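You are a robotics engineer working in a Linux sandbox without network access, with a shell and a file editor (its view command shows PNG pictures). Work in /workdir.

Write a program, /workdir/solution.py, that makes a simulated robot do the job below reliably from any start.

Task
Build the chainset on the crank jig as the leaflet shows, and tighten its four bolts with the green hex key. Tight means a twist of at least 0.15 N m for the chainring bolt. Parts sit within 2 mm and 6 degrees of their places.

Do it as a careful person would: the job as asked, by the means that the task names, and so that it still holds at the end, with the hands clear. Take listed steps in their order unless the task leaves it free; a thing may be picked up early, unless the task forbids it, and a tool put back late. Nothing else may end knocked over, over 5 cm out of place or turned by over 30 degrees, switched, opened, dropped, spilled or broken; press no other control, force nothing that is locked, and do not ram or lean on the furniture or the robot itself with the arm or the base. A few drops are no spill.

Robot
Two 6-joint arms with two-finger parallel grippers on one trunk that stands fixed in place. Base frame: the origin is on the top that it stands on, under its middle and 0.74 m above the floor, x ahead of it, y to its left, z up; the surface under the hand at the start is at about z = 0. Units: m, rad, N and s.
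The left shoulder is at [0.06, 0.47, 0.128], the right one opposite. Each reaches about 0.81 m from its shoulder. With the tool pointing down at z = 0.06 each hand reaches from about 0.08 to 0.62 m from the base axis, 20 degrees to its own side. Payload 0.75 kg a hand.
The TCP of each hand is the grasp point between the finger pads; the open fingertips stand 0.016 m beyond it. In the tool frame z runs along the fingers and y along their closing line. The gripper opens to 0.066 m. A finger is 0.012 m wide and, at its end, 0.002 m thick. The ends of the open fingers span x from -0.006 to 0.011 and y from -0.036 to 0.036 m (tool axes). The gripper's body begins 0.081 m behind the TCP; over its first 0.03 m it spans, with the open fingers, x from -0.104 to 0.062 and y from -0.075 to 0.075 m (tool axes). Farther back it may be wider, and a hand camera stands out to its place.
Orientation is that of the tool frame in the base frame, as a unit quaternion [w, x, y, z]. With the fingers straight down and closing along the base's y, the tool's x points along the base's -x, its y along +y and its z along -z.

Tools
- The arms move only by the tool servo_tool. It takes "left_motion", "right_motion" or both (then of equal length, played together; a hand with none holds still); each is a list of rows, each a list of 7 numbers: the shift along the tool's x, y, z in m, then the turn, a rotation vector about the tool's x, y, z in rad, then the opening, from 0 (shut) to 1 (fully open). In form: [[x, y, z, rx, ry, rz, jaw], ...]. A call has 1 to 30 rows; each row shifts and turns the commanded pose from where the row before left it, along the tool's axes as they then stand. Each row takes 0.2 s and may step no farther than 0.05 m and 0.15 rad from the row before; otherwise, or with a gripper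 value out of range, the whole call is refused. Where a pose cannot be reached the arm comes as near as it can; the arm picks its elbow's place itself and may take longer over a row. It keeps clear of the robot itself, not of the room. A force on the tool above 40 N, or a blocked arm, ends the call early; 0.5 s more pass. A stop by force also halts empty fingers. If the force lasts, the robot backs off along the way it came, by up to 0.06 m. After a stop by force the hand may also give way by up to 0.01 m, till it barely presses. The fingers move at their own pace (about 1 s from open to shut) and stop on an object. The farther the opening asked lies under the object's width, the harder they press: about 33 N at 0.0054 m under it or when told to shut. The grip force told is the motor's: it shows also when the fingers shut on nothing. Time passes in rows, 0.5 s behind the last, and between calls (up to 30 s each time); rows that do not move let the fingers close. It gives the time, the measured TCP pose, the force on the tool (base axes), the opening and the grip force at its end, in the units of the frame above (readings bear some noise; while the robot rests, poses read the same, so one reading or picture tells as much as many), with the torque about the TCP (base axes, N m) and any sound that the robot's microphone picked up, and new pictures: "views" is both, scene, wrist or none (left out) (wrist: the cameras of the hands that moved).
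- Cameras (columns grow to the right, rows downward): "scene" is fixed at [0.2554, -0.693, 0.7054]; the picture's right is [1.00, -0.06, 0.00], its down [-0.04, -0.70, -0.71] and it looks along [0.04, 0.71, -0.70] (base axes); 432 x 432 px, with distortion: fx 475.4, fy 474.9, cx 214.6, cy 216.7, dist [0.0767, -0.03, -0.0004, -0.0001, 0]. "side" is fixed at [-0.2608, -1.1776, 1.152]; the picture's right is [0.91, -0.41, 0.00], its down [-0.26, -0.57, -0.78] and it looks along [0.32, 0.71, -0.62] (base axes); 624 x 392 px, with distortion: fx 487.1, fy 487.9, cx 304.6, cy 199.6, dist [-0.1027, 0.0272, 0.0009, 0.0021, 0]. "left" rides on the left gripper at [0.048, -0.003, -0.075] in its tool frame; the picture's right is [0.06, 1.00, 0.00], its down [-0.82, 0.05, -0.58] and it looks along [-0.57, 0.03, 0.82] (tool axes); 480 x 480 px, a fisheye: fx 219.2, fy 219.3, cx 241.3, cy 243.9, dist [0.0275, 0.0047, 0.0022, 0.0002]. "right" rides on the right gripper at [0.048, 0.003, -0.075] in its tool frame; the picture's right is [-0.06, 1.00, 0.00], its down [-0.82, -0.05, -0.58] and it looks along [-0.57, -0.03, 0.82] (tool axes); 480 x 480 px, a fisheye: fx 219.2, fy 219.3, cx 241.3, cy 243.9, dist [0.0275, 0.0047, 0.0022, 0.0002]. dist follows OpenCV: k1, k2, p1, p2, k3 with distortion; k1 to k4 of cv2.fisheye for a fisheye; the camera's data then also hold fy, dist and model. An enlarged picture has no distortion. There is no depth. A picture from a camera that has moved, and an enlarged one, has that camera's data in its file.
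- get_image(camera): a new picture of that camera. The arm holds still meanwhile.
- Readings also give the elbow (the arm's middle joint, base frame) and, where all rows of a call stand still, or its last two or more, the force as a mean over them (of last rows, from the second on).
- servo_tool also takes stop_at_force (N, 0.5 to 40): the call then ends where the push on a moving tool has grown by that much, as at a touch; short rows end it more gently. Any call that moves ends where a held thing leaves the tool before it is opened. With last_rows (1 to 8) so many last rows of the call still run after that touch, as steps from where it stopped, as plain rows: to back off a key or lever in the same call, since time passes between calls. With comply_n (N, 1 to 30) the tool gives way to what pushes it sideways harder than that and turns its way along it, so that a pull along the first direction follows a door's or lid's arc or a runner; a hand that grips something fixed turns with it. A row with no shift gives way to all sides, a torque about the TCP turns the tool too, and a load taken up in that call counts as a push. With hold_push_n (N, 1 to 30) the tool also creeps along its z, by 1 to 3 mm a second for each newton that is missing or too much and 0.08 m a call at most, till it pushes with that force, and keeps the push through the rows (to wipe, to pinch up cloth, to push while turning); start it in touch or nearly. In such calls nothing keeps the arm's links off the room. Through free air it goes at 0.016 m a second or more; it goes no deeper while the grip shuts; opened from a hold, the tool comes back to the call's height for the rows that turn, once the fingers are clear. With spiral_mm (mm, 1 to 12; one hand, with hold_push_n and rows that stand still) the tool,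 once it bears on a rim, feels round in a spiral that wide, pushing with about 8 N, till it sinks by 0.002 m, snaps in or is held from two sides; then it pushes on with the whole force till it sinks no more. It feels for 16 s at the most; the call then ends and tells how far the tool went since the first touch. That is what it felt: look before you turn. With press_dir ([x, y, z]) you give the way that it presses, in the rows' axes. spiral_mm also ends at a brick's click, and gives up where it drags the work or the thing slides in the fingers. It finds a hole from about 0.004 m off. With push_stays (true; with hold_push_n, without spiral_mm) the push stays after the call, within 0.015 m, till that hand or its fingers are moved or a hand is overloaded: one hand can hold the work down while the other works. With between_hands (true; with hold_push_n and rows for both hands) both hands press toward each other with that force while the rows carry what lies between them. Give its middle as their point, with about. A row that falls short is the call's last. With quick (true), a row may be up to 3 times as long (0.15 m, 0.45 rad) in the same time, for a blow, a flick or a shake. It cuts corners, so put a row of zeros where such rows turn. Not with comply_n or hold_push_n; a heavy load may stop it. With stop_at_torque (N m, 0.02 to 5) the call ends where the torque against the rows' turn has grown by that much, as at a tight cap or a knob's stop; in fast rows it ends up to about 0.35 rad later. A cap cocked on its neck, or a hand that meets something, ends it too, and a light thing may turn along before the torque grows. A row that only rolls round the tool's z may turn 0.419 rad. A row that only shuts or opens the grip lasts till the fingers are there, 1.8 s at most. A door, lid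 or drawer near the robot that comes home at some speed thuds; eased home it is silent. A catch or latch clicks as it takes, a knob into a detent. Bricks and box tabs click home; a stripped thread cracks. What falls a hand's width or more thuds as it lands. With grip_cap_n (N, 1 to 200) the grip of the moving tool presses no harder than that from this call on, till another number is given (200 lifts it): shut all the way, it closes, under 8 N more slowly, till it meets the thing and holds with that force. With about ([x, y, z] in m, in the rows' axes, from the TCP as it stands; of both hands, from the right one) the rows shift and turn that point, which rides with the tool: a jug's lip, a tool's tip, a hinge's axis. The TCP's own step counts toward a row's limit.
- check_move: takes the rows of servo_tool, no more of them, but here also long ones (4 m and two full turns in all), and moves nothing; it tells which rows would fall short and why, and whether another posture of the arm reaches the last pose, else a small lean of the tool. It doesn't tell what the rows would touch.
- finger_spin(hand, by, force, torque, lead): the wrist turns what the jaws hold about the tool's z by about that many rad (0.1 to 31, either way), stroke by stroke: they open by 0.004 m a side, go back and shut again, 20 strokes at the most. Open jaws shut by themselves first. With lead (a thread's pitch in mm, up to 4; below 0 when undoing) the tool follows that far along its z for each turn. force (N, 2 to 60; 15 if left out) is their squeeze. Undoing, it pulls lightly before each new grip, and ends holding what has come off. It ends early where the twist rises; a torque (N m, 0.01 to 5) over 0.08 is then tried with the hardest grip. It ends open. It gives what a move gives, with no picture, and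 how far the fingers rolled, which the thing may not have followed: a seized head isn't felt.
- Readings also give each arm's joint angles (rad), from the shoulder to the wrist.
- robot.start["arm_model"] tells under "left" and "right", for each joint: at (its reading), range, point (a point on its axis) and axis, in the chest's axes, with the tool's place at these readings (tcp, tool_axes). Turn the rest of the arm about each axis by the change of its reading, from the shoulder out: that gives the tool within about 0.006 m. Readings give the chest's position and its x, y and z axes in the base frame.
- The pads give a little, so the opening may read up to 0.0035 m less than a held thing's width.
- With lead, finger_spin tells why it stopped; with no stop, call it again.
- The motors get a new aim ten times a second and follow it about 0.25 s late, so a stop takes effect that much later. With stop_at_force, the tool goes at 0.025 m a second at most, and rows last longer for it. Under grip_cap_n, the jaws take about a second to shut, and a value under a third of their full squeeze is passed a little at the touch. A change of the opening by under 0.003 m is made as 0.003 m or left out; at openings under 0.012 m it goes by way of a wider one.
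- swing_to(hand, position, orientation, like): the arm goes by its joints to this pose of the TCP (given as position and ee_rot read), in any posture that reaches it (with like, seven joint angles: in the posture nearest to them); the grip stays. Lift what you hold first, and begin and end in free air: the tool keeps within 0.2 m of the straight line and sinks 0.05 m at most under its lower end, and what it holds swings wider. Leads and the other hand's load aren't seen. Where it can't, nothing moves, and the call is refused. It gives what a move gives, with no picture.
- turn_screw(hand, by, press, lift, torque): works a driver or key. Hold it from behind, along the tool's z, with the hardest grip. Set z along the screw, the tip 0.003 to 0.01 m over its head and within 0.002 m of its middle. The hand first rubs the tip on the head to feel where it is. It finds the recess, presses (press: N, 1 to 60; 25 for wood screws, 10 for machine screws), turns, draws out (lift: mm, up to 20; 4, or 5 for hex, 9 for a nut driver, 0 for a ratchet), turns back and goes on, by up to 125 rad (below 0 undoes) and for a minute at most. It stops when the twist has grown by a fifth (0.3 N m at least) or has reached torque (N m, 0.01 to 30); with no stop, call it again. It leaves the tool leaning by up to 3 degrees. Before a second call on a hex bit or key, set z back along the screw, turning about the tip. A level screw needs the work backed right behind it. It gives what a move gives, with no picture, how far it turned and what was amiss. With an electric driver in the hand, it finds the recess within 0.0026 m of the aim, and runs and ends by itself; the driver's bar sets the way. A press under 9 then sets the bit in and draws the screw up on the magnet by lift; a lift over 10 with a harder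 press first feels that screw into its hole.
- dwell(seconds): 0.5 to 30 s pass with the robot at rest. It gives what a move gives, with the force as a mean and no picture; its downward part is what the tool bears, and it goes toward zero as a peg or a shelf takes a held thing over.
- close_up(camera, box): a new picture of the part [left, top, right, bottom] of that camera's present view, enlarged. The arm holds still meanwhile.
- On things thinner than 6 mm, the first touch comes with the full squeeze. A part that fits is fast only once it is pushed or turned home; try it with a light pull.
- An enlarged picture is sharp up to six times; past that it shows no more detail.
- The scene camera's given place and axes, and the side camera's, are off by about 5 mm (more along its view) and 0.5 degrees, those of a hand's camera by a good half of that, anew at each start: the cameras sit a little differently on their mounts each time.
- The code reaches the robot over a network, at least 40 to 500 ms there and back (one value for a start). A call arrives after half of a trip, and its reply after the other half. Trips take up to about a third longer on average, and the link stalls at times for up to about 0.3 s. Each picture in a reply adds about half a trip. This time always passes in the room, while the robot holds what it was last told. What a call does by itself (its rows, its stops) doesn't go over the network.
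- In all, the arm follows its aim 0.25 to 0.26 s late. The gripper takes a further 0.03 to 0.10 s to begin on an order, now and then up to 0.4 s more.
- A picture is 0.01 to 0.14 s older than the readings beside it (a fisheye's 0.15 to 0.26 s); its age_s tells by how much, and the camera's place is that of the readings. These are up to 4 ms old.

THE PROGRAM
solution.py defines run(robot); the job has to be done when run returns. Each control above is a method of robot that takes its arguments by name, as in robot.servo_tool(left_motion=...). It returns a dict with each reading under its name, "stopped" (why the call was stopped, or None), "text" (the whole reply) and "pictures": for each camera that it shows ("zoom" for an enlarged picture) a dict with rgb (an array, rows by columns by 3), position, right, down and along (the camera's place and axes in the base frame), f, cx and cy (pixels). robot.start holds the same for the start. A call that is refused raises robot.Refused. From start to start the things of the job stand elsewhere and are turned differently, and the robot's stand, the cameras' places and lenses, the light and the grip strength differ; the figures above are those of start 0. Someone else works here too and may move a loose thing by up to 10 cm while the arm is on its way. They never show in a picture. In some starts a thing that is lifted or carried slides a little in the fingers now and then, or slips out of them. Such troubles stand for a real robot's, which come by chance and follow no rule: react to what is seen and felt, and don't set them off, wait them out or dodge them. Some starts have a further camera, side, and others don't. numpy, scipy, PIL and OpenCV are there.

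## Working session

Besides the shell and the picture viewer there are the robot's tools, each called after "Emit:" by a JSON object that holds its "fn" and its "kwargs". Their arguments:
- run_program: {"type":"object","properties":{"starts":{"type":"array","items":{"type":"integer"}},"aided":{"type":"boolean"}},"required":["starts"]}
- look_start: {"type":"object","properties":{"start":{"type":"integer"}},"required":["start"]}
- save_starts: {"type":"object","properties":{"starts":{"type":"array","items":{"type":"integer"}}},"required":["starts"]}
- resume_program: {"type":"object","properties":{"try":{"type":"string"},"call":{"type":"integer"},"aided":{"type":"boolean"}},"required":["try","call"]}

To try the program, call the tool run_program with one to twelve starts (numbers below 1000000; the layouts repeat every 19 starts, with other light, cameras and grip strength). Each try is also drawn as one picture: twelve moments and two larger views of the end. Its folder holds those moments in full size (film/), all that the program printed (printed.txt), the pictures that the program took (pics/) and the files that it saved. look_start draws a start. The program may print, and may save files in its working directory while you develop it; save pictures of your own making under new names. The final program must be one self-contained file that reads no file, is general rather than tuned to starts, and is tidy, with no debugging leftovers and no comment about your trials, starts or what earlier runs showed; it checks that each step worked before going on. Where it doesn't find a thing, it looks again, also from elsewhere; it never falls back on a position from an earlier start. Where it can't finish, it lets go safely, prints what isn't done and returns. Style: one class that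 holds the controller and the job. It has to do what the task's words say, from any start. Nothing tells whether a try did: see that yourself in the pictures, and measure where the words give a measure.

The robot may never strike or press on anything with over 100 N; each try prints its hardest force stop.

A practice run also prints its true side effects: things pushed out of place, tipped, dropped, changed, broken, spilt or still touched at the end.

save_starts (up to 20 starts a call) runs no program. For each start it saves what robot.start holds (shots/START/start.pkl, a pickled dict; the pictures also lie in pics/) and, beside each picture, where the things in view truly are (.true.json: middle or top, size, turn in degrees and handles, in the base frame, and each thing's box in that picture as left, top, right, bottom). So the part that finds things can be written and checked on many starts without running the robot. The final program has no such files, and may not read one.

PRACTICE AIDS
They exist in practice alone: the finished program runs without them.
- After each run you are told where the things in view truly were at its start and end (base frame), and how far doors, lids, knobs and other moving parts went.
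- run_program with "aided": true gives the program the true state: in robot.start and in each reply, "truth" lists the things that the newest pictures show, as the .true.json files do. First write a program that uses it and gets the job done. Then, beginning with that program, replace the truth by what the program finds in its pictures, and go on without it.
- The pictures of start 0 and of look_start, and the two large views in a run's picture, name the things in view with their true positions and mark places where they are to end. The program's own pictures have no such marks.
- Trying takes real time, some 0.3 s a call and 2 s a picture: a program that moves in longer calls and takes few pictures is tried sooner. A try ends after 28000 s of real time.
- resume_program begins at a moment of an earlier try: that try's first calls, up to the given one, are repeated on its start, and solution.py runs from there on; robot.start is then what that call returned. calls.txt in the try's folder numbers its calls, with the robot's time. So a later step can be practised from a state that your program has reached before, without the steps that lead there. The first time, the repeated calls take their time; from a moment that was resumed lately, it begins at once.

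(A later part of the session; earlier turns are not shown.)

```bash
cd /workdir && cat src/c_vision.py src/d_arm.py
```

```text
# ---------------------------------------------------------------- pictures

def view_of(picture):
    """A picture with its lens, the place that it is read to have, and its colour gradients."""
    pose = np.eye(4)
    axes = np.stack([picture[k] for k in ('right', 'down', 'along')], 1)
    pose[:3, :3] = Rotation.from_matrix(axes).as_matrix()
    pose[:3, 3] = np.array(picture['position']) * 1000
    rgb = np.asarray(picture['rgb'])
    smooth = cv2.GaussianBlur(rgb.astype(np.float32), (0, 0), 1.0)
    light = cv2.blur(cv2.dilate(smooth, np.ones((7, 7))), (3, 3)) + np.float32(0.2 * np.percentile(smooth, 75) + 6)
    slopes = [cv2.Scharr(smooth, cv2.CV_32F, *order, scale=1 / 32) / light for order in ((1, 0), (0, 1))]
    grain = np.percentile(np.sqrt((slopes[0] ** 2 + slopes[1] ** 2).mean(2)), 35)
    return Record(rgb=rgb, read=pose, slopes=slopes, faint=0.006 + 2.0 * grain,
                  size=np.array(rgb.shape[1::-1]), centre=np.array([picture['cx'], picture['cy']]),
                  f=np.array([picture['f'], picture.get('fy', picture['f'])]),
                  lens=picture.get('model'), dist=picture.get('dist'))


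def project(view, points):
    """Pixels of points given in the camera's frame."""
    if view.lens == 'fisheye':
        off = norm(points[..., :2]) + 1e-9
        angle = np.arctan2(off, points[..., 2])
        bent = angle * np.polyval([*view.dist[3::-1], 1], angle ** 2)
        return view.centre + view.f * points[..., :2] * (bent / off)[..., None]
    flat = points[..., :2] / np.maximum(points[..., 2:], 1e-3)
    if view.lens == 'radial':
        r2 = np.minimum(np.sum(flat ** 2, -1, keepdims=True), 1.0)
        flat = flat * (1 + view.dist[0] * r2 + view.dist[1] * r2 ** 2)
    return view.centre + view.f * flat


def in_picture(view, points, margin=3):
    pixels = project(view, points)
    ahead = points[..., 2] > (0.45 if view.lens == 'fisheye' else 0.1) * norm(points)
    return ahead & np.all((pixels > margin) & (pixels < view.size - 1 - margin), -1)


def lookup(image, pixels):
    maps = np.asarray(pixels, np.float32)
    return cv2.remap(image, maps[..., 0], maps[..., 1], cv2.INTER_LINEAR, borderMode=cv2.BORDER_CONSTANT)


def piece(name, pose):
    """A named part at a pose; a number at the name's end tells parts of one kind apart."""
    return Record(name=name, shape=SHAPES[kind_of(name)], pose=pose)


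def shifted(pieces, motion):
    return [Record(name=p.name, shape=p.shape, pose=motion @ p.pose) for p in pieces]


def hidden_by(pieces, points, margin=0.0):
    """Which points the pieces hide; all in the camera's frame."""
    hidden = np.zeros(len(points), bool)
    for p in pieces:
        back = inv(p.pose)
        hidden[~hidden] = blocked(p.shape, back[:3, 3], apply(back, (points - margin * unit(points))[~hidden]))
    return hidden


def seen_edges(view, pieces, screens):
    """Point, tangent, weight and piece's number of the edge samples in sight; all in the camera's frame."""
    rows = [np.zeros((0, 8))]
    for k, p in enumerate(pieces):
        samples = edge_samples(p.shape, inv(p.pose)[:3, 3], view.f[0])
        samples = samples[in_picture(view, apply(p.pose, samples[:, :3]))]
        samples = samples[~hidden_by([p], apply(p.pose, samples[:, 6:9]))]
        others = [other for other in pieces + screens if other is not p]
        samples = samples[~hidden_by(others, apply(p.pose, samples[:, 6:9]), 1.2)]
        rows.append(np.c_[apply(p.pose, samples[:, :3]), samples[:, 3:6] @ p.pose[:3, :3].T, samples[:, 9],
                          np.full(len(samples), k)])
    return np.vstack(rows)


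def edge_pixels(view, edges, motion, x):
    """Pixels and normals of edge samples moved by `motion(x)`, and the pixels' derivatives by x."""
    pixels = project(view, apply(motion(x), edges[:, :3]))
    tangents = unit(project(view, apply(motion(x), edges[:, :3] + 0.01 * edges[:, 3:6])) - pixels)
    slopes = [(project(view, apply(motion(x + 1e-3 * step), edges[:, :3])) - pixels) / 1e-3 for step in np.eye(6)]
    return pixels, np.c_[tangents[:, 1], -tangents[:, 0]], np.stack(slopes, -1), edges[:, 6]


def edge_peaks(view, pixels, normals, reach):
    """Offsets along each normal at which the picture has an edge, and how clear each is (0 to 1)."""
    steps = np.arange(-reach - 1, reach + 2)
    tangents = np.c_[-normals[:, 1], normals[:, 0]]
    line = pixels[:, None] + steps[None, :, None] * normals[:, None]
    gx, gy = (sum(lookup(slope, line + side * tangents[:, None]) for side in (-1.2, 0, 1.2)) / 3
              for slope in view.slopes)
    across, along = (np.sqrt(((gx * v[:, :1, None] + gy * v[:, 1:, None]) ** 2).mean(2)) for v in (normals, tangents))
    before, here, after = across[:, :-2], across[:, 1:-1], across[:, 2:]
    offsets = steps[1:-1] + np.clip(0.5 * (after - before) / np.maximum(2 * here - before - after, 1e-9), -0.5, 0.5)
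    clear = here ** 2 / (here ** 2 + view.faint ** 2 + 6 * along[:, 1:-1] ** 2)
    return offsets, np.where((here >= before) & (here > after), clear ** 2, 0)


def rough_fits(view, pixels, normals, slopes, weights, count):
    """Best few values of the unknowns (unit normal priors) by a coarse-to-fine search."""
    pick = np.linspace(0, len(pixels) - 1, min(len(pixels), 260)).astype(int)
    pixels, normals, slopes, weights = pixels[pick], normals[pick], slopes[pick], weights[pick]
    _, spread, modes = np.linalg.svd(slopes.reshape(-1, slopes.shape[2]) / np.sqrt(len(pick)), full_matrices=False)
    moves = slopes @ modes.T
    gx, gy = view.slopes
    xx, yy, xy = (gx * gx).mean(2), (gy * gy).mean(2), (gx * gy).mean(2)
    field = np.dstack([xx - yy, 2 * xy]) / (xx + yy + 4 * view.faint ** 2)[..., None]
    doubled = np.c_[normals[:, 0] ** 2 - normals[:, 1] ** 2, 2 * normals[:, 0] * normals[:, 1]]
    doubled *= (weights / weights.sum())[:, None]
    step = 2.0
    while np.prod(2 * np.floor(3 * spread / step) + 1) > 6000:
        step *= 1.25
    spans = [np.arange(-n, n + 1) * step / s for s, n in zip(spread + 1e-9, np.floor(3 * spread / step))]
    tries = np.array(list(itertools.product(*spans)))
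    while True:
        tries = tries[norm(tries) < 4.5]
        blurred = cv2.GaussianBlur(field.astype(np.float32), (0, 0), 0.5 * step)
        spots = pixels + np.einsum('nij,tj->tni', moves, tries, optimize=True)
        scores = np.einsum('tni,ni->t', lookup(blurred, spots), doubled)
        order = np.argsort(-scores * np.exp(-0.012 * np.sum(tries ** 2, 1)))[:400]
        best = []
        for k in order:
            if len(best) < 14 and all(norm((tries[k] - b) * spread) > 1.2 * step for b in best):
                best.append(tries[k])
        if step <= 2.0:
            return [b @ modes for b in best[:count]]
        step = max(step / 1.8, 2.0)
        spans = [[-step / s, 0, step / s] if 3 * s > step and k < 5 else [0] for k, s in enumerate(spread)]
        tries = (np.array(best)[:, None] + np.array(list(itertools.product(*spans)))).reshape(-1, len(spread))


def polish(view, pixels, normals, slopes, weights, x, widths):
    """Draws edge samples, linearised at `x`, to the picture's edges."""
    rows = np.einsum('ni,nij->nj', normals, slopes)
    offsets, clear = edge_peaks(view, pixels, normals, int(2.5 * widths[0]) + 2)
    share = weights / (1 + weights.sum() / 120)
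    guess = x
    for width in widths:
        near = clear * np.exp(-0.5 * ((offsets - (rows @ (guess - x))[:, None]) / width) ** 2)
        total = near.sum(1)
        aim = (near * offsets).sum(1) / (total + 1e-12)
        trust = share * total / (total + 0.15) / (0.35 * width + 0.25) ** 2
        information = rows.T @ (rows * trust[:, None]) + np.eye(len(x))
        guess = np.linalg.solve(information, rows.T @ (trust * (aim + rows @ x)))
    near = clear * np.exp(-0.5 * ((offsets - (rows @ (guess - x))[:, None]) / 1.2) ** 2)
    return guess, information, near.max(1)


def match(view, pieces, screens, pivot, prior):
    """Moves the pieces, as one body, till their edges lie on the picture's.

    Poses are in the camera's frame; `prior` is the covariance of the shift and turn in the pivot's frame.
    The result holds that step, its covariance, the motion, and the share of the edges that were met.
    """
    root = np.linalg.cholesky(prior)

    def motion(x):
        return pivot @ nudge(root @ x) @ inv(pivot)

    x = np.zeros(6)
    for stage, widths in enumerate(((3, 2.5, 2, 1.6, 1.3), (2, 1.6, 1.3, 1, 1), (1.2, 1, 0.8, 0.8, 0.8))):
        edges = seen_edges(view, shifted(pieces, motion(x)), screens)
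        if len(edges) < 12:
            return Record(step=np.zeros(6), cov=prior, motion=np.eye(4), score=0.0, count=0, strain=0.0, scores={})
        back = inv(motion(x))
        edges[:, :3], edges[:, 3:6] = apply(back, edges[:, :3]), edges[:, 3:6] @ back[:3, :3].T
        starts = [x] if stage else rough_fits(view, *edge_pixels(view, edges, motion, x), 6) + [x]
        trials = [polish(view, *edge_pixels(view, edges, motion, start), start, widths) for start in starts]
        x, information, hits = max(trials, key=lambda t: (t[2] @ edges[:, 6]) * np.exp(-0.004 * t[0] @ t[0]))
    owned = {p.name: edges[:, 7] == k for k, p in enumerate(pieces)}
    return Record(step=root @ x, cov=root @ np.linalg.inv(information) @ root.T, motion=motion(x), count=len(edges),
                  score=np.average(hits, weights=edges[:, 6]), strain=norm(x),
                  scores={name: hits[own].mean() for name, own in owned.items() if own.sum() > 10})


def sweep(view, camera, pieces, screens, middle, span, cell, yaws, count):
    """Likely places of a group of pieces that may lie anywhere, at any of the yaws, in a level square.

    The picture is laid out on the plane through `middle`; `camera` and the screens are in that frame, too.
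    Gives the best few (score, motion in the plane).
    """
    ticks = np.arange(-span, span + cell, cell)
    grid = apply(inv(camera), np.dstack([*np.meshgrid(ticks, ticks), np.zeros((len(ticks),) * 2)]) + middle)
    pixels = project(view, grid)
    gx, gy = (lookup(slope, pixels) for slope in view.slopes)
    east, north = (gx * d[..., :1] + gy * d[..., 1:] for d in np.gradient(pixels, axis=(1, 0)))
    energy = (gx ** 2 + gy ** 2).mean(2)
    clear = energy / (energy + 4 * view.faint ** 2) * in_picture(view, grid)
    coarse = grid[::2, ::2]
    covered = hidden_by(shifted(screens, inv(camera)), coarse.reshape(-1, 3)).reshape(coarse.shape[:2])
    clear *= 1 - cv2.dilate(cv2.resize(covered.astype(np.uint8), clear.shape), np.ones((3, 3)))
    field = np.dstack([(east ** 2 - north ** 2).mean(2), 2 * (east * north).mean(2)])
    field = cv2.GaussianBlur((unit(field) * clear[..., None]).astype(np.float32), (0, 0), 0.8)
    sight = camera[:3, 3] - middle
    peaks = []
    for yaw in yaws:
        rows = []
        for p in shifted(pieces, at(yaw=yaw)):
            eye = apply(inv(p.pose), sight + middle[2] * EZ)
            samples = edge_samples(p.shape, eye, view.f[0])
            samples = samples[~blocked(p.shape, eye, samples[:, 6:9])]
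            rows.append(np.c_[apply(p.pose, samples[:, :3]) - middle[2] * EZ, samples[:, 3:6] @ p.pose[:3, :3].T])
        spots, tangents = ((v - v[:, 2:] * sight / sight[2])[:, :2] for v in np.hsplit(np.vstack(rows), 2))
        spots, angles = np.rint(spots / cell).astype(int), np.arctan2(tangents[:, 1], tangents[:, 0])
        half = np.abs(spots).max()
        kernel = np.zeros((2 * half + 1, 2 * half + 1, 2), np.float32)
        kernel[spots[:, 1] + half, spots[:, 0] + half] = -polar(1.0, 2 * angles)
        scores = sum(cv2.filter2D(field[..., k], -1, kernel[..., k], borderType=cv2.BORDER_CONSTANT) for k in (0, 1))
        scores /= norm(kernel).sum()
        tops = np.argwhere((scores == cv2.dilate(scores, np.ones((7, 7)))) & (scores > 0.5 * scores.max()))
        tops = sorted(tops, key=lambda t: -scores[t[0], t[1]])[:count]
        peaks += [(scores[row, col], at(middle[0] + ticks[col], middle[1] + ticks[row], 0, yaw)) for row, col in tops]
    best = []
    for score, pose in sorted(peaks, key=lambda peak: -peak[0]):
        if len(best) < count and all(norm((pose - other)[:2, 3]) > 8 * cell for _, other in best):
            best.append((score, pose))
    return best


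def specks(view, seen, heights, shown):
    """Small things that stand out from the surface that they lie on, as (score, row, column), the clearest first.

    `seen` is a level grid of points on the bench's surfaces (in the camera's frame), of which `shown` are in sight.
    """
    colours = np.log(lookup(cv2.GaussianBlur(view.rgb.astype(np.float32), (0, 0), 1), project(view, seen)) + 12)
    scores = np.zeros(heights.shape, np.float32)
    for level in np.unique(heights[shown]):
        own = cv2.erode((shown & (heights == level)).astype(np.float32), np.ones((3, 3)), iterations=2)
        if own.sum() < 150:
            continue

        def around(values, weights, width):
            blurred = cv2.GaussianBlur(np.dstack([values, np.ones_like(own)]) * weights[..., None], (0, 0), width)
            return blurred[..., :-1] / (blurred[..., -1:] + 1e-5)

        odd = np.zeros_like(own)
        for _ in range(2):
            change = colours - around(colours, own * (1.02 - odd) ** 2, 7)
            light = change.mean(2)
            odd = (norm(change - light[..., None]) / 0.06) ** 2 + np.where(light > 0, light / 0.15, light / 0.6) ** 2
            odd = own * odd / (1 + odd)
        scores += own * (odd - around(odd, own, 10)[..., 0])
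    scores = cv2.GaussianBlur(scores, (0, 0), 2.5)
    tops = np.argwhere((scores == cv2.dilate(scores, np.ones((15, 15)))) & (scores > 0.08))
    return sorted(((scores[row, col], row, col) for row, col in tops), reverse=True)


# ---------------------------------------------------------------- arms

SHOULDER = {'left': np.array([60.0, 470.0, 128.0]), 'right': np.array([60.0, -470.0, 128.0])}
MIRROR = {'left': np.array([-1, 1, 1, -1, 1, -1]), 'right': np.ones(6)}
FULL_OPENING, ELBOW_LEFTMOST = 66.0, 490.0
UPPER_ARM, FOREARM, HAND = (59.55, 300.0), 300.0, 199.7
JOINT_LOW = np.array([-3.054, -1.815, 0.20, -3.054, -1.832, -3.054])
JOINT_HIGH = np.array([3.054, 1.221, 3.106, 3.054, 2.199, 3.054])
JOINT_AXES = np.array([EZ, EY, EY, EX, EY, EX])
LINKS = [np.eye(4), frame((UPPER_ARM[0], 0, UPPER_ARM[1]), (0, -np.pi / 2, 0)), at(FOREARM), np.eye(4), np.eye(4),
         frame((HAND, 0, 0), (0, np.pi / 2, 0))]


def chain(side, joints):
    """The frames that the six joints turn, and the tool's."""
    pose, frames = frame(SHOULDER[side]), []
    for axis, angle, link in zip(JOINT_AXES, joints, LINKS):
        frames.append(pose @ frame(turn=axis * angle))
        pose = frames[-1] @ link
    return frames + [pose]


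def forward(side, joints):
    return chain(side, joints)[-1]


def jacobian(side, joints):
    """Shift of the TCP and turn of the tool (base axes) for each joint."""
    *frames, tool = chain(side, joints)
    axes = np.array([f[:3, :3] @ axis for f, axis in zip(frames, JOINT_AXES)])
    return np.c_[np.cross(axes, tool[:3, 3] - np.array(frames)[:, :3, 3]), axes].T


def backward(side, tool):
    """Joint angles (elbow up, wrist bent down) for a tool pose, or None where it is too far."""
    wrist = tool[:3, 3] - HAND * tool[:3, 2] - SHOULDER[side]
    upper, span = np.hypot(*UPPER_ARM), norm(wrist)
    if not 120 < span < upper + FOREARM:
        return None
    slant = np.arctan2(*UPPER_ARM)
    lift = np.arccos((upper ** 2 + span ** 2 - FOREARM ** 2) / (2 * upper * span))
    bend = np.pi - np.arccos((upper ** 2 + FOREARM ** 2 - span ** 2) / (2 * upper * FOREARM))
    joints = [np.arctan2(wrist[1], wrist[0]), np.arccos(wrist[2] / span) - lift - slant, bend + slant]
    forearm = frame(turn=EZ * joints[0]) @ frame(turn=EY * (joints[1] + joints[2] - np.pi / 2))
    m = forearm[:3, :3].T @ tool[:3, :3] @ LINKS[-1][:3, :3].T
    return np.array(joints + [np.arctan2(m[1, 0], -m[2, 0]), np.arccos(np.clip(m[0, 0], -1, 1)),
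                              np.arctan2(m[0, 1], m[0, 2])])


def elbow_reach(joints):
    return UPPER_ARM[0] * np.cos(joints[1]) + UPPER_ARM[1] * np.sin(joints[1])


def leeway(side, joints):
    """How far the joints stay from their ends and from a stretched elbow or wrist (negative: out of reach)."""
    if joints is None:
        return -1.0
    elbow = SHOULDER[side][1] + np.sin(joints[0]) * elbow_reach(joints)
    return min((joints - JOINT_LOW).min(), (JOINT_HIGH - joints).min(), joints[2] - 0.4, joints[4] - 0.2,
               (ELBOW_LEFTMOST - elbow) / 100)


def lead(joints, way):
    """How far the motors' aims lie from joints that are moving each way: by their friction, and by their sag."""
    lever = elbow_reach(joints) + 0.5 * FOREARM * np.sin(joints[1] + joints[2])
    return 1e-3 * (np.array([2.4, 8.2 + 0.0385 * lever, 7.3, 3.4, 3.8, 3.5]) * way - [0, 6.2 + 0.0535 * lever, 6, 0, 0, 0])


def hand_pose(point, heading, lean=0.0):
    """Tool pose at a point: its camera faces along `heading`, and its wrist leans that way by `lean`."""
    return at(*point, heading) @ frame(turn=(0, np.pi + lean, 0))


def adjoint(pose):
    """Carries a small shift and turn out of a frame that has this pose."""
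    turn = pose[:3, :3]
    return np.block([[turn, np.cross(pose[:3, 3], turn.T).T], [np.zeros((3, 3)), turn]])


def read_pose(reply, side):
    w, *vector = reply[side + '_ee_rot']
    return frame(np.array(reply[side + '_position']) * 1000, Rotation.from_quat([*vector, w]).as_rotvec())


def read_joints(reply, side):
    """The joint readings, sharpened by the finer reading of the tool's place."""
    joints = np.delete(reply[side + '_joint angles'], 2) * MIRROR[side]
    read, reckoned = read_pose(reply, side), forward(side, joints)
    miss = np.r_[read[:3, 3] - reckoned[:3, 3], six_of(read @ inv(reckoned))[3:]]
    trust = np.repeat([1 / 0.1, 1 / 0.001], 3)
    rows = np.vstack([jacobian(side, joints) * trust[:, None], np.eye(6) / 0.0006])
    return joints + np.linalg.lstsq(rows, np.r_[miss * trust, np.zeros(6)], rcond=None)[0]


# ---------------------------------------------------------------- hands (in the tool's frame)

TIP_Z, TIP_MIDDLE, TIP_HALF = 15.55, 3.2, 4.96
HAND_BOXES = [((-22, 24), (-76, 76), (-105, -79)), ((-110, -30), (-24, 24), (-140, -88)),
              ((-32, 32), (-35, 35), (-225, -105)), ((24, 63), (-12, 12), (-88, -63))]
HAND_POINTS = np.vstack([list(itertools.product(*(np.linspace(*span, int(np.ptp(span) / 18) + 2) for span in box)))
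                         for box in HAND_BOXES])


def finger_section(back):
    """The spans in x and y of a finger, so far behind its tip; y counts from the half opening."""
    return ((TIP_MIDDLE - TIP_HALF - 0.345 * back, TIP_MIDDLE + TIP_HALF + 0.189 * back),
            (0.096 * back - 0.09, 1.5 + 0.465 * back))


def both_fingers(points, opening):
    return [(np.array(points) + EY * opening / 2) * (1, side, 1) for side in (1, -1)]


@functools.lru_cache(64)
def finger_points(opening):
    points = [(x, y, TIP_Z - back) for back in (0, 2, 5, 9, 14, 20, 27, 35, 44, 54, 65, 78)
              for x, y in itertools.product(*(np.linspace(*span, n) for span, n in zip(finger_section(back), (5, 3))))]
    return np.vstack(both_fingers(points + list(itertools.product([31], (5, 17, 29), (-44, -60))), opening))


def finger_outline(opening):
    """The fingers' edges that their own camera sees against the bench."""
    ((far, near), (inner, outer)), ((far_up, near_up), (inner_up, outer_up)) = finger_section(0), finger_section(34)
    edges = [((far + 0.5, inner, TIP_Z), (near - 0.5, inner, TIP_Z)), ((far, inner, TIP_Z), (far_up, inner_up, TIP_Z - 34)),
             ((near, outer, TIP_Z), (near_up, outer_up, TIP_Z - 34))]
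    return Record(name='fingers', shape=wires(np.vstack(both_fingers(edges, opening)), 0.7), pose=np.eye(4))


def finger_shade(opening, pad=0.8):
    """What the hand hides from a camera."""
    wedge = [(x, y, TIP_Z - back) for back in (-pad, 72)
             for x, y in itertools.product(*(np.add(span, (-pad, pad)) for span in finger_section(back)))]
    wedge += list(itertools.product((-27, 22), (7, 34), [-80]))
    knuckle = [(x, y, z) for x, z in ((19, -36), (30, -45), (32, -54), (29, -62), (19, -64)) for y in (4, 30)]
    hulls = both_fingers(wedge, opening) + both_fingers(knuckle, opening)
    hulls += [list(itertools.product(*box)) for box in HAND_BOXES[:3]]
    return Record(name='hand', shape=shape([], hulls), pose=np.eye(4))


def pinch_pose(point, heading, lean, depth):
    """The tool's pose with the middle of its pads at a point and the lowest corner of its tips `depth` below."""
    back = max(0.3, (depth - TIP_HALF * abs(np.sin(lean))) / np.cos(lean))
    aside = np.sign(lean) * max(0.0, TIP_HALF - (depth - back * np.cos(lean)) / max(abs(np.sin(lean)), 1e-6))
    return hand_pose(point, heading, lean) @ at(aside - TIP_MIDDLE, 0, back - TIP_Z)


def pinches(kind, pose, leans):
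    """The ways to take a part at this pose: the tool's pose, the width between the fingers, and a cost."""
    if kind == 'key' and pose[2, 2] > 0.7:
        return [(pose @ at(yaw=end) @ at(0, 26, KEY_LENGTH - KEY_HANDLE / 2, slant * DEG) @ frame(turn=EX * np.pi / 2)
                 @ at(yaw=roll) @ at(-TIP_MIDDLE, 0, 4.5 - TIP_Z), KEY_HANDLE, abs(slant) / 100)
                for end, roll, slant in itertools.product((0, np.pi), (0, np.pi), range(-70, 71, 10))]
    found = []
    for point, closing, width, depths, extra in holds(kind, pose):
        for flip, lean, depth in itertools.product((1, -1), leans, depths):
            tool = pinch_pose(point, np.arctan2(closing[1], closing[0]) + flip * np.pi / 2, lean * DEG, depth)
            unseen = kind in LARGE and (inv(tool) @ pose)[0, 3] < -15
            found.append((tool, width, extra + 0.4 * (depths[0] - depth) + abs(lean - leans[0]) / 40 + 2 * unseen))
    return found


# ---------------------------------------------------------------- room on the bench

MAP_CORNER, MAP_SIZE = np.array([-700, -600]), np.array([1400, 1100])
LEAFLET_FOOT, LEAFLET_HALF = 172, 330


def terrain(pieces, pillars):
    """Heights of all that stands on the bench, a cell to the millimetre, widened by each of several margins."""
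    x, y = (np.arange(size) + corner for size, corner in zip(MAP_SIZE, MAP_CORNER))
    heights = np.outer(np.clip(2.2 * (y - LEAFLET_FOOT), 0, 280), np.abs(x) < LEAFLET_HALF).astype(np.float32)
    patches = [(top, [circle(radius, centre[:2])]) for centre, radius, top in pillars]
    for p in pieces:
        for solid in p.shape.solids:
            rings = [[apply(p.pose, np.c_[o, np.full(len(o), z)]) for o in solid.outlines]
                     for z in (solid.low[2], solid.high[2])]
            corners = np.vstack(rings[0] + rings[1])
            flat = abs(p.pose[2, 2]) > 0.9
            outlines = rings[1] if flat else [cv2.convexHull(corners[:, :2].astype(np.float32))[:, 0]]
            patches.append((corners[:, 2].max(), [o[:, :2] for o in outlines]))
    drawn = np.zeros_like(heights)
    for top, outlines in sorted(patches, key=lambda patch: patch[0]):
        cv2.fillPoly(drawn, [np.rint((o - MAP_CORNER) * 16).astype(np.int32) for o in outlines], float(top), shift=4)
    return {margin: cv2.dilate(np.maximum(heights, drawn), cv2.getStructuringElement(cv2.MORPH_ELLIPSE, (2 * margin + 1,) * 2))
            for margin in (0, 2, 4, 10)}


def height_at(heights, points):
    cells = np.clip(np.rint(np.asarray(points)[..., :2] - MAP_CORNER).astype(int), 0, MAP_SIZE - 1)
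    return heights[cells[..., 1], cells[..., 0]]


def headroom(heights, points):
    return (points[:, 2] - height_at(heights, points)).min()


def crowding(ground, tool, fingers):
    """A cost for how near the hand comes to other things; infinite where it would touch them."""
    body = headroom(ground[10], apply(tool, HAND_POINTS))
    points = apply(tool, fingers)
    if body < 5 or headroom(ground[0], points) < -0.5:
        return np.inf
    return max(0, 15 - body) / 10 + sum(cost for margin, cost in ((2, 1.5), (4, 0.5))
                                        if headroom(ground[margin], points) < -0.5)
```

```bash
cd /workdir && cat src/e_core.py src/f_look.py src/g_move.py
```

```text
SCATTER = np.array([1.2, 3.0, 2.5, 2.2, 2.5, 2.2]) * 1e-3
# Likely errors: of the board's place, then for each arm of its foot, its joint readings and its camera's mount.
ARM_ERRORS = np.r_[1.5, 1.5, 2, 0.004, 0.004, 0.004, 0.012, 0.02, 0.025, 0.04, 0.045, 0.045, 3, 3, 3, 0.006, 0.006, 0.006]
ERRORS = np.r_[9, 9, 3, 0.003, 0.003, 0.014, ARM_ERRORS, ARM_ERRORS]
SLACK = np.diag(np.repeat([0.5, 0.003], 3) ** 2)
SURE = 0.3
SHOULDER_ONLY = np.eye(6)[1]
PARKED = {'left': hand_pose((380, 390, 220), 0), 'right': hand_pose((340, -400, 240), 0)}
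MIDDLES = {'crank': (50, 0, 6), 'guard': (0, 0, 1.5), 'big': (0, 0, 1.5), 'small': (0, 0, 1.5), 'spacer': (0, 0, 2.5),
           'bolt': (0, 0, 11), 'key': (0, 0, 60)}
LEANS = {'crank': (0, 15, -15, 30, -30), 'guard': (0, 15, -15, 30), 'big': (0, 15, -15, 25, 35), 'small': (0, 15, -15, 30),
         'spacer': (30, 35, 38, 20, 10, 0), 'bolt': (0, 15, -15, 30, -30), 'key': (0,)}
DROPS = {'crank': (0, 3), 'guard': (0, 3, 6), 'big': (0, 2, 4), 'small': (0,), 'spacer': (0, 1, 2.5), 'bolt': (0,), 'key': (0,)}
AIMED = {**MIDDLES, 'crank': (CRANK_LENGTH / 2, 0, 0), 'spacer': (0, 0, 0), 'bolt': (0, 0, 0), 'key': (0, 0, 0)}
BORES = {'crank': [(0, 0, 0), (CRANK_LENGTH, 0, 0)], **dict.fromkeys(RIMS, np.c_[POSTS, np.zeros(4)]),
         **dict.fromkeys(('spacer', 'bolt', 'key'), [(0, 0, 0)])}
LIMITS = {'crank': (0.7, 1.5, 0.012, 0.007), **dict.fromkeys(RIMS, (0.5, 1.5, 0.02, 0.008)),
          **dict.fromkeys(('spacer', 'bolt', 'key'), (0.5, 1.5, 0.035, 0.1))}
STACK = {'guard': 16.0, 'big': 23.0, 'spacer': 26.0, 'small': 31.0, 'bolt': 24.0}


class ChainsetBuilder:
    """Both arms, what is known of the bench (in the board's frame), and the job."""

    def __init__(self, robot):
        self.robot = robot
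        self.arms = {}
        for k, side in enumerate(SHOULDER):
            lens, read = view_of(robot.start['pictures'][side]), read_pose(robot.start, side)
            self.arms[side] = Record(side=side, slot=np.arange(18) + 6 + 18 * k, lens=lens, mount=inv(read) @ lens.read,
                                     command=read, jaw=FULL_OPENING, droop=np.zeros(6), trim=np.eye(4), held=None,
                                     grip=None, blur=SLACK)
        self.note(robot.start)
        self.base = np.eye(4)
        self.errors, self.error_cov = np.zeros(len(ERRORS)), np.diag(ERRORS ** 2)
        self.sightings = []
        self.places = {'board': np.eye(4), **STANDS, 'key': KEY_STAND, **{f'spacer{k}': PEGS[k] for k in range(4)}}

    # ------------------------------------------------------------ where the hands truly are

    def note(self, reply):
        for side, arm in self.arms.items():
            arm.joints = read_joints(reply, side)
            arm.opening = reply[side + '_opening'] * 1000
        return reply

    def foot(self, arm):
        """The arm's frame at its shoulder."""
        return nudge(self.errors[:6]) @ self.base @ frame(SHOULDER[arm.side]) @ nudge(self.errors[arm.slot[:6]])

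    def eye(self, arm):
        """The camera's pose in the tool's frame."""
        return arm.mount @ nudge(self.errors[arm.slot[12:]])

    def links(self, arm, joints):
        root = self.foot(arm) @ frame(-SHOULDER[arm.side])
        return [root @ link for link in chain(arm.side, joints + self.errors[arm.slot[6:12]])]

    def tool(self, arm, joints=None):
        return self.links(arm, arm.joints if joints is None else joints)[-1] @ arm.trim

    def joints_for(self, arm, tool):
        """The joint readings at which the tool truly has this pose, or None."""
        joints = backward(arm.side, frame(SHOULDER[arm.side]) @ inv(self.foot(arm)) @ tool @ inv(arm.trim))
        return None if joints is None else wrap(joints - self.errors[arm.slot[6:12]])

    def foresee(self, arm, joints):
        """The camera's pose at these readings (with None: in the tool's frame), and how the errors move it."""
        camera, slopes = self.eye(arm), np.zeros((6, len(ERRORS)))
        slopes[:, arm.slot[12:]] = np.eye(6)
        if joints is not None:
            *links, tool = self.links(arm, joints)
            camera = tool @ camera
            slopes[:, :6] = adjoint(inv(camera))
            slopes[:, arm.slot[:6]] = adjoint(inv(camera) @ self.foot(arm))
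            for column, link, axis in zip(arm.slot[6:12], inv(camera) @ np.array(links), JOINT_AXES):
                slopes[:, column] = np.r_[np.cross(link[:3, 3], link[:3, :3] @ axis), link[:3, :3] @ axis]
        return camera, slopes

    def learn(self, arm, joints, guess, prior, found, slack):
        """Adds what a picture told of the camera's pose, and finds the errors that explain all pictures best."""
        firmness = np.linalg.inv(found.cov) - 0.97 * np.linalg.inv(prior)
        step = np.linalg.solve(firmness, np.linalg.solve(found.cov, found.step))
        scale = np.linalg.inv(np.linalg.cholesky(4 * np.linalg.inv(firmness) + slack))
        alike = [s for s in self.sightings if s.arm is arm and joints is not None and s.joints is not None
                 and np.abs(s.joints - joints).max() < 0.05]
        self.sightings = [s for s in self.sightings if not any(s is other for other in alike[1:])]
        self.sightings.append(Record(arm=arm, joints=joints, pose=guess @ inv(nudge(step)), scale=scale))
        for _ in range(3 if len(self.sightings) < 20 else 1):
            normal, pull = np.diag(ERRORS ** -2.0), -self.errors / ERRORS ** 2
            for sighting in self.sightings:
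                camera, slopes = self.foresee(sighting.arm, sighting.joints)
                miss, rows = sighting.scale @ six_of(inv(camera) @ sighting.pose), sighting.scale @ slopes
                doubt = miss @ np.linalg.solve(np.eye(6) + rows @ self.error_cov @ rows.T, miss)
                normal += rows.T @ rows / (1 + doubt / 25)
                pull += rows.T @ miss / (1 + doubt / 25)
            self.error_cov = np.linalg.inv(normal)
            self.errors = self.errors + self.error_cov @ pull

    # ------------------------------------------------------------ looking

    def bench(self, without=()):
        return [piece(name, pose) for name, pose in self.places.items() if name not in without]

    def hand_pieces(self, arm):
        """The hand and what it holds, in the tool's frame."""
        return [finger_shade(arm.opening)] + ([piece(arm.held, arm.grip)] if arm.held else [])

    def camera(self, arm):
        return self.tool(arm) @ self.eye(arm)

    def screens(self, arm):
        """Both hands and their loads, in the frame of this arm's camera."""
        return [p for other in self.arms.values()
                for p in shifted(self.hand_pieces(other), inv(self.camera(arm)) @ self.tool(other))]

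    def sees(self, arm, tool, points, margin):
        """Which points the hand's camera has in view, past its fingers, when the tool has this pose."""
        points = apply(inv(tool @ self.eye(arm)), points)
        hidden = hidden_by(shifted([finger_shade(arm.opening)], inv(self.eye(arm))), points)
        return in_picture(arm.lens, points, margin) & ~hidden

    def photo(self, arm, points, pad):
        """A close-up, by the hand's camera, of those of the points that the fingers leave in sight."""
        points = np.atleast_2d(points)
        shown = self.sees(arm, self.tool(arm), points, 40)
        points = apply(inv(self.camera(arm)), points[shown] if shown.any() else points)
        pixels = project(arm.lens, points)
        half = int(np.clip(np.ptp(pixels, axis=0).max() / 2 + arm.lens.f[0] * np.arctan(pad / norm(points).min()), 38, 140))
        middle = (pixels.min(0) + pixels.max(0)) / 2 - arm.lens.centre
        column, row = (arm.lens.centre + unit(middle) * min(norm(middle), 230 - half)).astype(int).tolist()
        reply = self.robot.close_up(camera=arm.side, box=[column - half, row - half, column + half, row + half])
        return view_of(reply['pictures']['zoom'])

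    def take_bearings(self, arm, view, unsure=()):
        """Tells from the known things in a picture where the camera is."""
        camera = self.camera(arm)
        slopes = self.foresee(arm, arm.joints)[1]
        arm.blur = 2 * (slopes @ self.error_cov @ slopes.T + SLACK)
        things = shifted(self.bench(), inv(camera))
        screens = self.screens(arm) + [p for p in things if p.name in unsure]
        found = match(view, [p for p in things if p.name not in unsure], screens, np.eye(4), arm.blur)
        if found.score < 0.3 or found.count < 40:
            return False
        self.learn(arm, arm.joints, camera, arm.blur, found, SLACK)
        arm.trim = inv(self.links(arm, arm.joints)[-1]) @ camera @ inv(found.motion) @ inv(self.eye(arm))
        arm.blur = np.linalg.inv(np.linalg.inv(4 * found.cov) + np.linalg.inv(arm.blur))
        return True

    def study_fingers(self, arm):
        """Tells from the fingers' outline how the camera sits on the hand."""
        view = self.photo(arm, apply(self.tool(arm), (0, 0, 0)), arm.opening + 12)
        mount = arm.slot[12:]
        prior = 2 * self.error_cov[np.ix_(mount, mount)] + SLACK
        found = match(view, shifted([finger_outline(arm.opening)], inv(self.eye(arm))), [], np.eye(4), prior)
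        if found.score > 0.6:
            self.learn(arm, None, self.eye(arm), prior, found, 0.02 * SLACK)
            arm.trim = np.eye(4)
        return found.score > 0.6

    def find_board(self, pictures):
        kit, trials = self.bench(), []
        for picture in pictures:
            view = view_of(picture)
            for score, pose in sweep(view, view.read, kit, [], np.array([350, 0, 18.0]), 560, 4,
                                     np.arange(0, 360, 2) * DEG, 1):
                seen = inv(view.read) @ pose
                found = match(view, shifted(kit, seen), [], seen, np.diag([8, 8, 6, 0.01, 0.01, 0.025]) ** 2)
                trials.append((score + found.score, pose @ nudge(found.step)))
        score, pose = max(trials, key=lambda trial: trial[0])
        self.base = inv(at(*pose[:2, 3], 0, yaw_of(pose)))
        return score > 0.42

    def measure(self, arm, view, name, guess, spread):
        """The pose of a part near a guess, and how well the picture bears it out."""
        camera = self.camera(arm)
        seen = inv(camera) @ guess
        screens = [p for p in self.screens(arm) + shifted(self.bench(), inv(camera)) if p.name != name]
        pivot = inv(camera) @ frame(apply(guess, MIDDLES[kind_of(name)]))
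        prior = np.diag(np.square(spread)) + adjoint(inv(pivot)) @ arm.blur @ adjoint(inv(pivot)).T
        found = match(view, [piece(name, seen)], screens, pivot, prior)
        return camera @ found.motion @ seen, found.score

    def measure_grip(self, arm, view, widen=1.0):
        """Tells how the held part lies in the fingers; false if it is not to be seen there."""
        back = inv(self.eye(arm))
        screens = shifted([finger_shade(arm.opening + 2.5)], back) + shifted(self.bench(), inv(self.camera(arm)))
        prior = np.diag(np.square(widen * np.array([1.2, 0.7, 1.2, 0.025, 0.04, 0.025])))
        found = match(view, [piece(arm.held, back @ arm.grip)], screens, back @ at(TIP_MIDDLE, 0, TIP_Z - 3), prior)
        if found.score > SURE:
            arm.grip = inv(back) @ found.motion @ back @ arm.grip
        return found.score > SURE or (widen < 2 and self.measure_grip(arm, view, 3.5))

    # ------------------------------------------------------------ moving

    def ground(self, without=()):
        pillars = [(self.base[:3, 3], 60, 600)]
        pillars += [(self.foot(arm)[:3, 3], *size) for arm in self.arms.values() for size in ((105, 25), (75, 80), (55, 170))]
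        return terrain(self.bench(without), pillars)

    def ease(self, arm, tool):
        return leeway(arm.side, self.joints_for(arm, tool))

    def play(self, arm, aims, rest=1):
        """Sends the motors a run of aims (joint angles), a row each."""
        rows, jaw = [], float(arm.jaw / FULL_OPENING)
        for aim in aims:
            step = six_of(inv(arm.command) @ forward(arm.side, np.clip(aim, JOINT_LOW + 0.02, JOINT_HIGH - 0.02)))
            parts = int(max(norm(step[:3]) / 48, norm(step[3:]) / 0.145)) + 1
            for way in [arm.command @ nudge(step * (k + 1) / parts) for k in range(parts)]:
                rows.append((six_of(inv(arm.command) @ way) * np.repeat([0.001, 1], 3)).tolist() + [jaw])
                arm.command = way
        rows += [[0.0] * 6 + [jaw]] * rest
        for first in range(0, len(rows), 30):
            reply = self.note(self.robot.servo_tool(**{arm.side + '_motion': rows[first:first + 30]}))
            if reply['stopped'] or 'out of reach' in reply['text']:
                arm.command = read_pose(reply, arm.side)
                raise RuntimeError(f'the {arm.side} arm did not finish a move')

    def steer(self, arm, path, rest=1, free=True):
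        """Takes the joints through these readings, with their aims leading by their play and droop."""
        aims, start, turned_at, way = [], arm.joints, arm.joints, np.zeros(6)
        for joints in path:
            going = (np.abs(joints - turned_at) > 0.4 * SCATTER) | ((joints - turned_at) * way > 0)
            way, turned_at = np.where(going, np.sign(joints - turned_at), way), np.where(going, joints, turned_at)
            aims.append(joints + lead(joints, way) + arm.droop)
        self.play(arm, aims, rest)
        if free:
            arm.droop = np.clip(arm.droop + 0.35 * np.abs(way) * np.clip(path[-1] - arm.joints, -0.02, 0.02), -0.04, 0.04)

    def set_jaw(self, arm, opening):
        rest = 2 + int(abs(opening - arm.opening) / 12)
        arm.jaw = min(opening, FULL_OPENING)
        self.play(arm, [], rest)

    def within_reach(self, arm, tool):
        """Joint readings for a pose on the way, drawn toward the shoulder if it lies too far."""
        inward = unit((self.foot(arm) - tool)[:3, 3] * (1, 1, 0))
        for shift in range(0, 150, 3):
            joints = self.joints_for(arm, frame(inward * shift) @ tool)
            if joints is not None and joints[2] > 0.4 and joints[4] < JOINT_HIGH[4] - 0.03:
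                return joints
        raise RuntimeError(f'the {arm.side} arm cannot reach a pose on its way')

    def line(self, arm, start, goal, pace):
        step = six_of(inv(start) @ goal)
        count = int(max(norm(step[:3]), 250 * norm(step[3:])) / pace) + 1
        return [self.within_reach(arm, start @ nudge(step * (k + 1) / count)) for k in range(count)]

    def slide(self, arm, goal, pace=10.0, free=True):
        """Moves the tool in a straight line, by `pace` millimetres a row."""
        self.steer(arm, self.line(arm, self.tool(arm), goal, pace), free=free)

    def travel(self, arm, goal):
        """Takes the tool and its load to a pose in free air, over all that stands between and round the mast."""
        start, end = self.tool(arm), self.within_reach(arm, goal)
        step = six_of(inv(start) @ goal)
        count = int(max(norm(step[:3]) / 24, norm(step[3:]) / 0.09, np.abs(end - arm.joints).max() / 0.09)) + 1
        shares = np.linspace(0, 1, 3 * count + 1)
        shares = 0.5 * shares + 0.5 * np.sin(shares * np.pi / 2) ** 2
        direct = [self.tool(arm, arm.joints + (end - arm.joints) * share) for share in shares]
        load = apply(arm.grip, SHAPES[kind_of(arm.held)].samples[::4, :3]) if arm.held else np.zeros((0, 3))
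        points, heights = np.vstack([HAND_POINTS, finger_points(max(arm.opening, arm.jaw)), load]), self.ground()[10]
        routes = []
        for bulge in (0, 50, 110, 180):
            poses = [at(y=bulge * np.sin(np.pi * share)) @ pose for share, pose in zip(shares, direct)]
            cruise = max(pose[2, 3] + 16 - headroom(heights, apply(pose, points)) for pose in poses)
            routes.append((cruise + 0.3 * bulge, [at(z=max(0, cruise - pose[2, 3])) @ pose for pose in poses[::3]]))
        poses = min(routes, key=lambda route: route[0])[1]
        path = self.line(arm, start, poses[0], 15) + [self.within_reach(arm, pose) for pose in poses[1:]]
        self.steer(arm, path + self.line(arm, poses[-1], self.tool(arm, end), 15))

    def hover(self, arm, point, height, roll=0.0, lean=0.1):
        """Brings the hand's camera to a height, as nearly over a point as the arm allows."""
        outward = unit((point - self.foot(arm)[:3, 3]) * (1, 1, 0))
        ground, options = self.ground(), []
        for back, forth, swing in itertools.product(range(-120, 400, 30), (0, 60, -60, 140, -140), (0, 0.7, -0.7)):
            pose = hand_pose((0, 0, 0), np.arctan2(outward[1], outward[0]) + roll + swing, lean)
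            pose[:3, 3] = np.r_[point[:2], height] - back * outward + forth * EY - (pose @ arm.mount)[:3, 3]
            options.append((np.hypot(back, forth) + 40 * abs(swing), pose))
        for _, pose in sorted(options, key=lambda option: option[0]):
            if self.ease(arm, pose) > 0.08 and crowding(ground, pose, finger_points(FULL_OPENING)) == 0:
                self.park(self.other(arm))
                return self.travel(arm, pose)
        raise RuntimeError(f'the {arm.side} arm finds no place to look from')

    def stand_by(self, arm, point):
        """Brings the hand's camera to where it sees a point from the side, clear of a hand that works above it."""
        ground, options = self.ground(), []
        home = np.arctan2(*(self.foot(arm)[:3, 3] - point)[1::-1])
        for side, swing, lean in itertools.product((0, 0.4, -0.4), (0.3, -0.3, 0.6, -0.6), (0.9, 1.05)):
            pose = hand_pose((0, 0, 0), home + side + swing, lean)
            pose[:3, 3] = point + np.r_[polar(165, home + side), 125] - (pose @ arm.mount)[:3, 3]
            if self.sees(arm, pose, [point], 50).all():
                options.append((self.strain(arm, pose, 0) + crowding(ground, pose, finger_points(FULL_OPENING)), pose))
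        self.travel(arm, min(options, key=lambda option: option[0])[1])

    def park(self, arm):
        goal = nudge(self.errors[:6]) @ self.base @ PARKED[arm.side]
        if norm(six_of(inv(self.tool(arm)) @ goal) * np.repeat([1, 150], 3)) > 40:
            self.travel(arm, goal)

    def other(self, arm):
        return self.arms['left' if arm.side == 'right' else 'right']

    def settle(self, arm, goal, point, limits, above=0.0, tries=8):
        """Trims the joints till a point of the tool is within `limits` (level, height, tilt, yaw) of its goal.

        The joints stick and slip, so as few as possible are moved. With `above` the tool stays so much short
        of the goal along the way that the shoulder alone would take it.
        """
        weights = 1 / np.array(limits)[[0, 0, 1, 2, 2, 3]]
        for tries_left in range(tries, -1, -1):
            tool = self.tool(arm)
            axes = np.array([link[:3, :3] @ axis for link, axis in zip(self.links(arm, arm.joints), JOINT_AXES)])
            levers = apply(tool, point) - np.array(self.links(arm, arm.joints))[:6, :3, 3]
            slopes = np.c_[np.cross(axes, levers), axes].T
            sinking = slopes[:, 1] / slopes[2, 1]
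            miss = np.r_[apply(goal, point) - apply(tool, point), six_of(goal @ inv(tool))[3:]] + above * sinking
            scale = np.diag(weights)
            if above:
                scale[:2, 2] = -weights[:2] * sinking[:2]
            miss, slopes = scale @ miss, scale @ slopes
            if max(norm(miss[:2]), abs(miss[2]), norm(miss[3:5]), abs(miss[5])) < 1 or not tries_left:
                return bool(tries_left)
            options = []
            for used in list(itertools.product((0, 1), repeat=6))[1:]:
                turns = np.linalg.lstsq(slopes * used, miss, rcond=None)[0]
                options.append((np.sum((miss - slopes @ turns) ** 2) + 0.15 * np.sum((slopes * used * SCATTER) ** 2), turns))
            turns = min(options, key=lambda option: option[0])[1]
            self.steer(arm, [arm.joints + turns])
```

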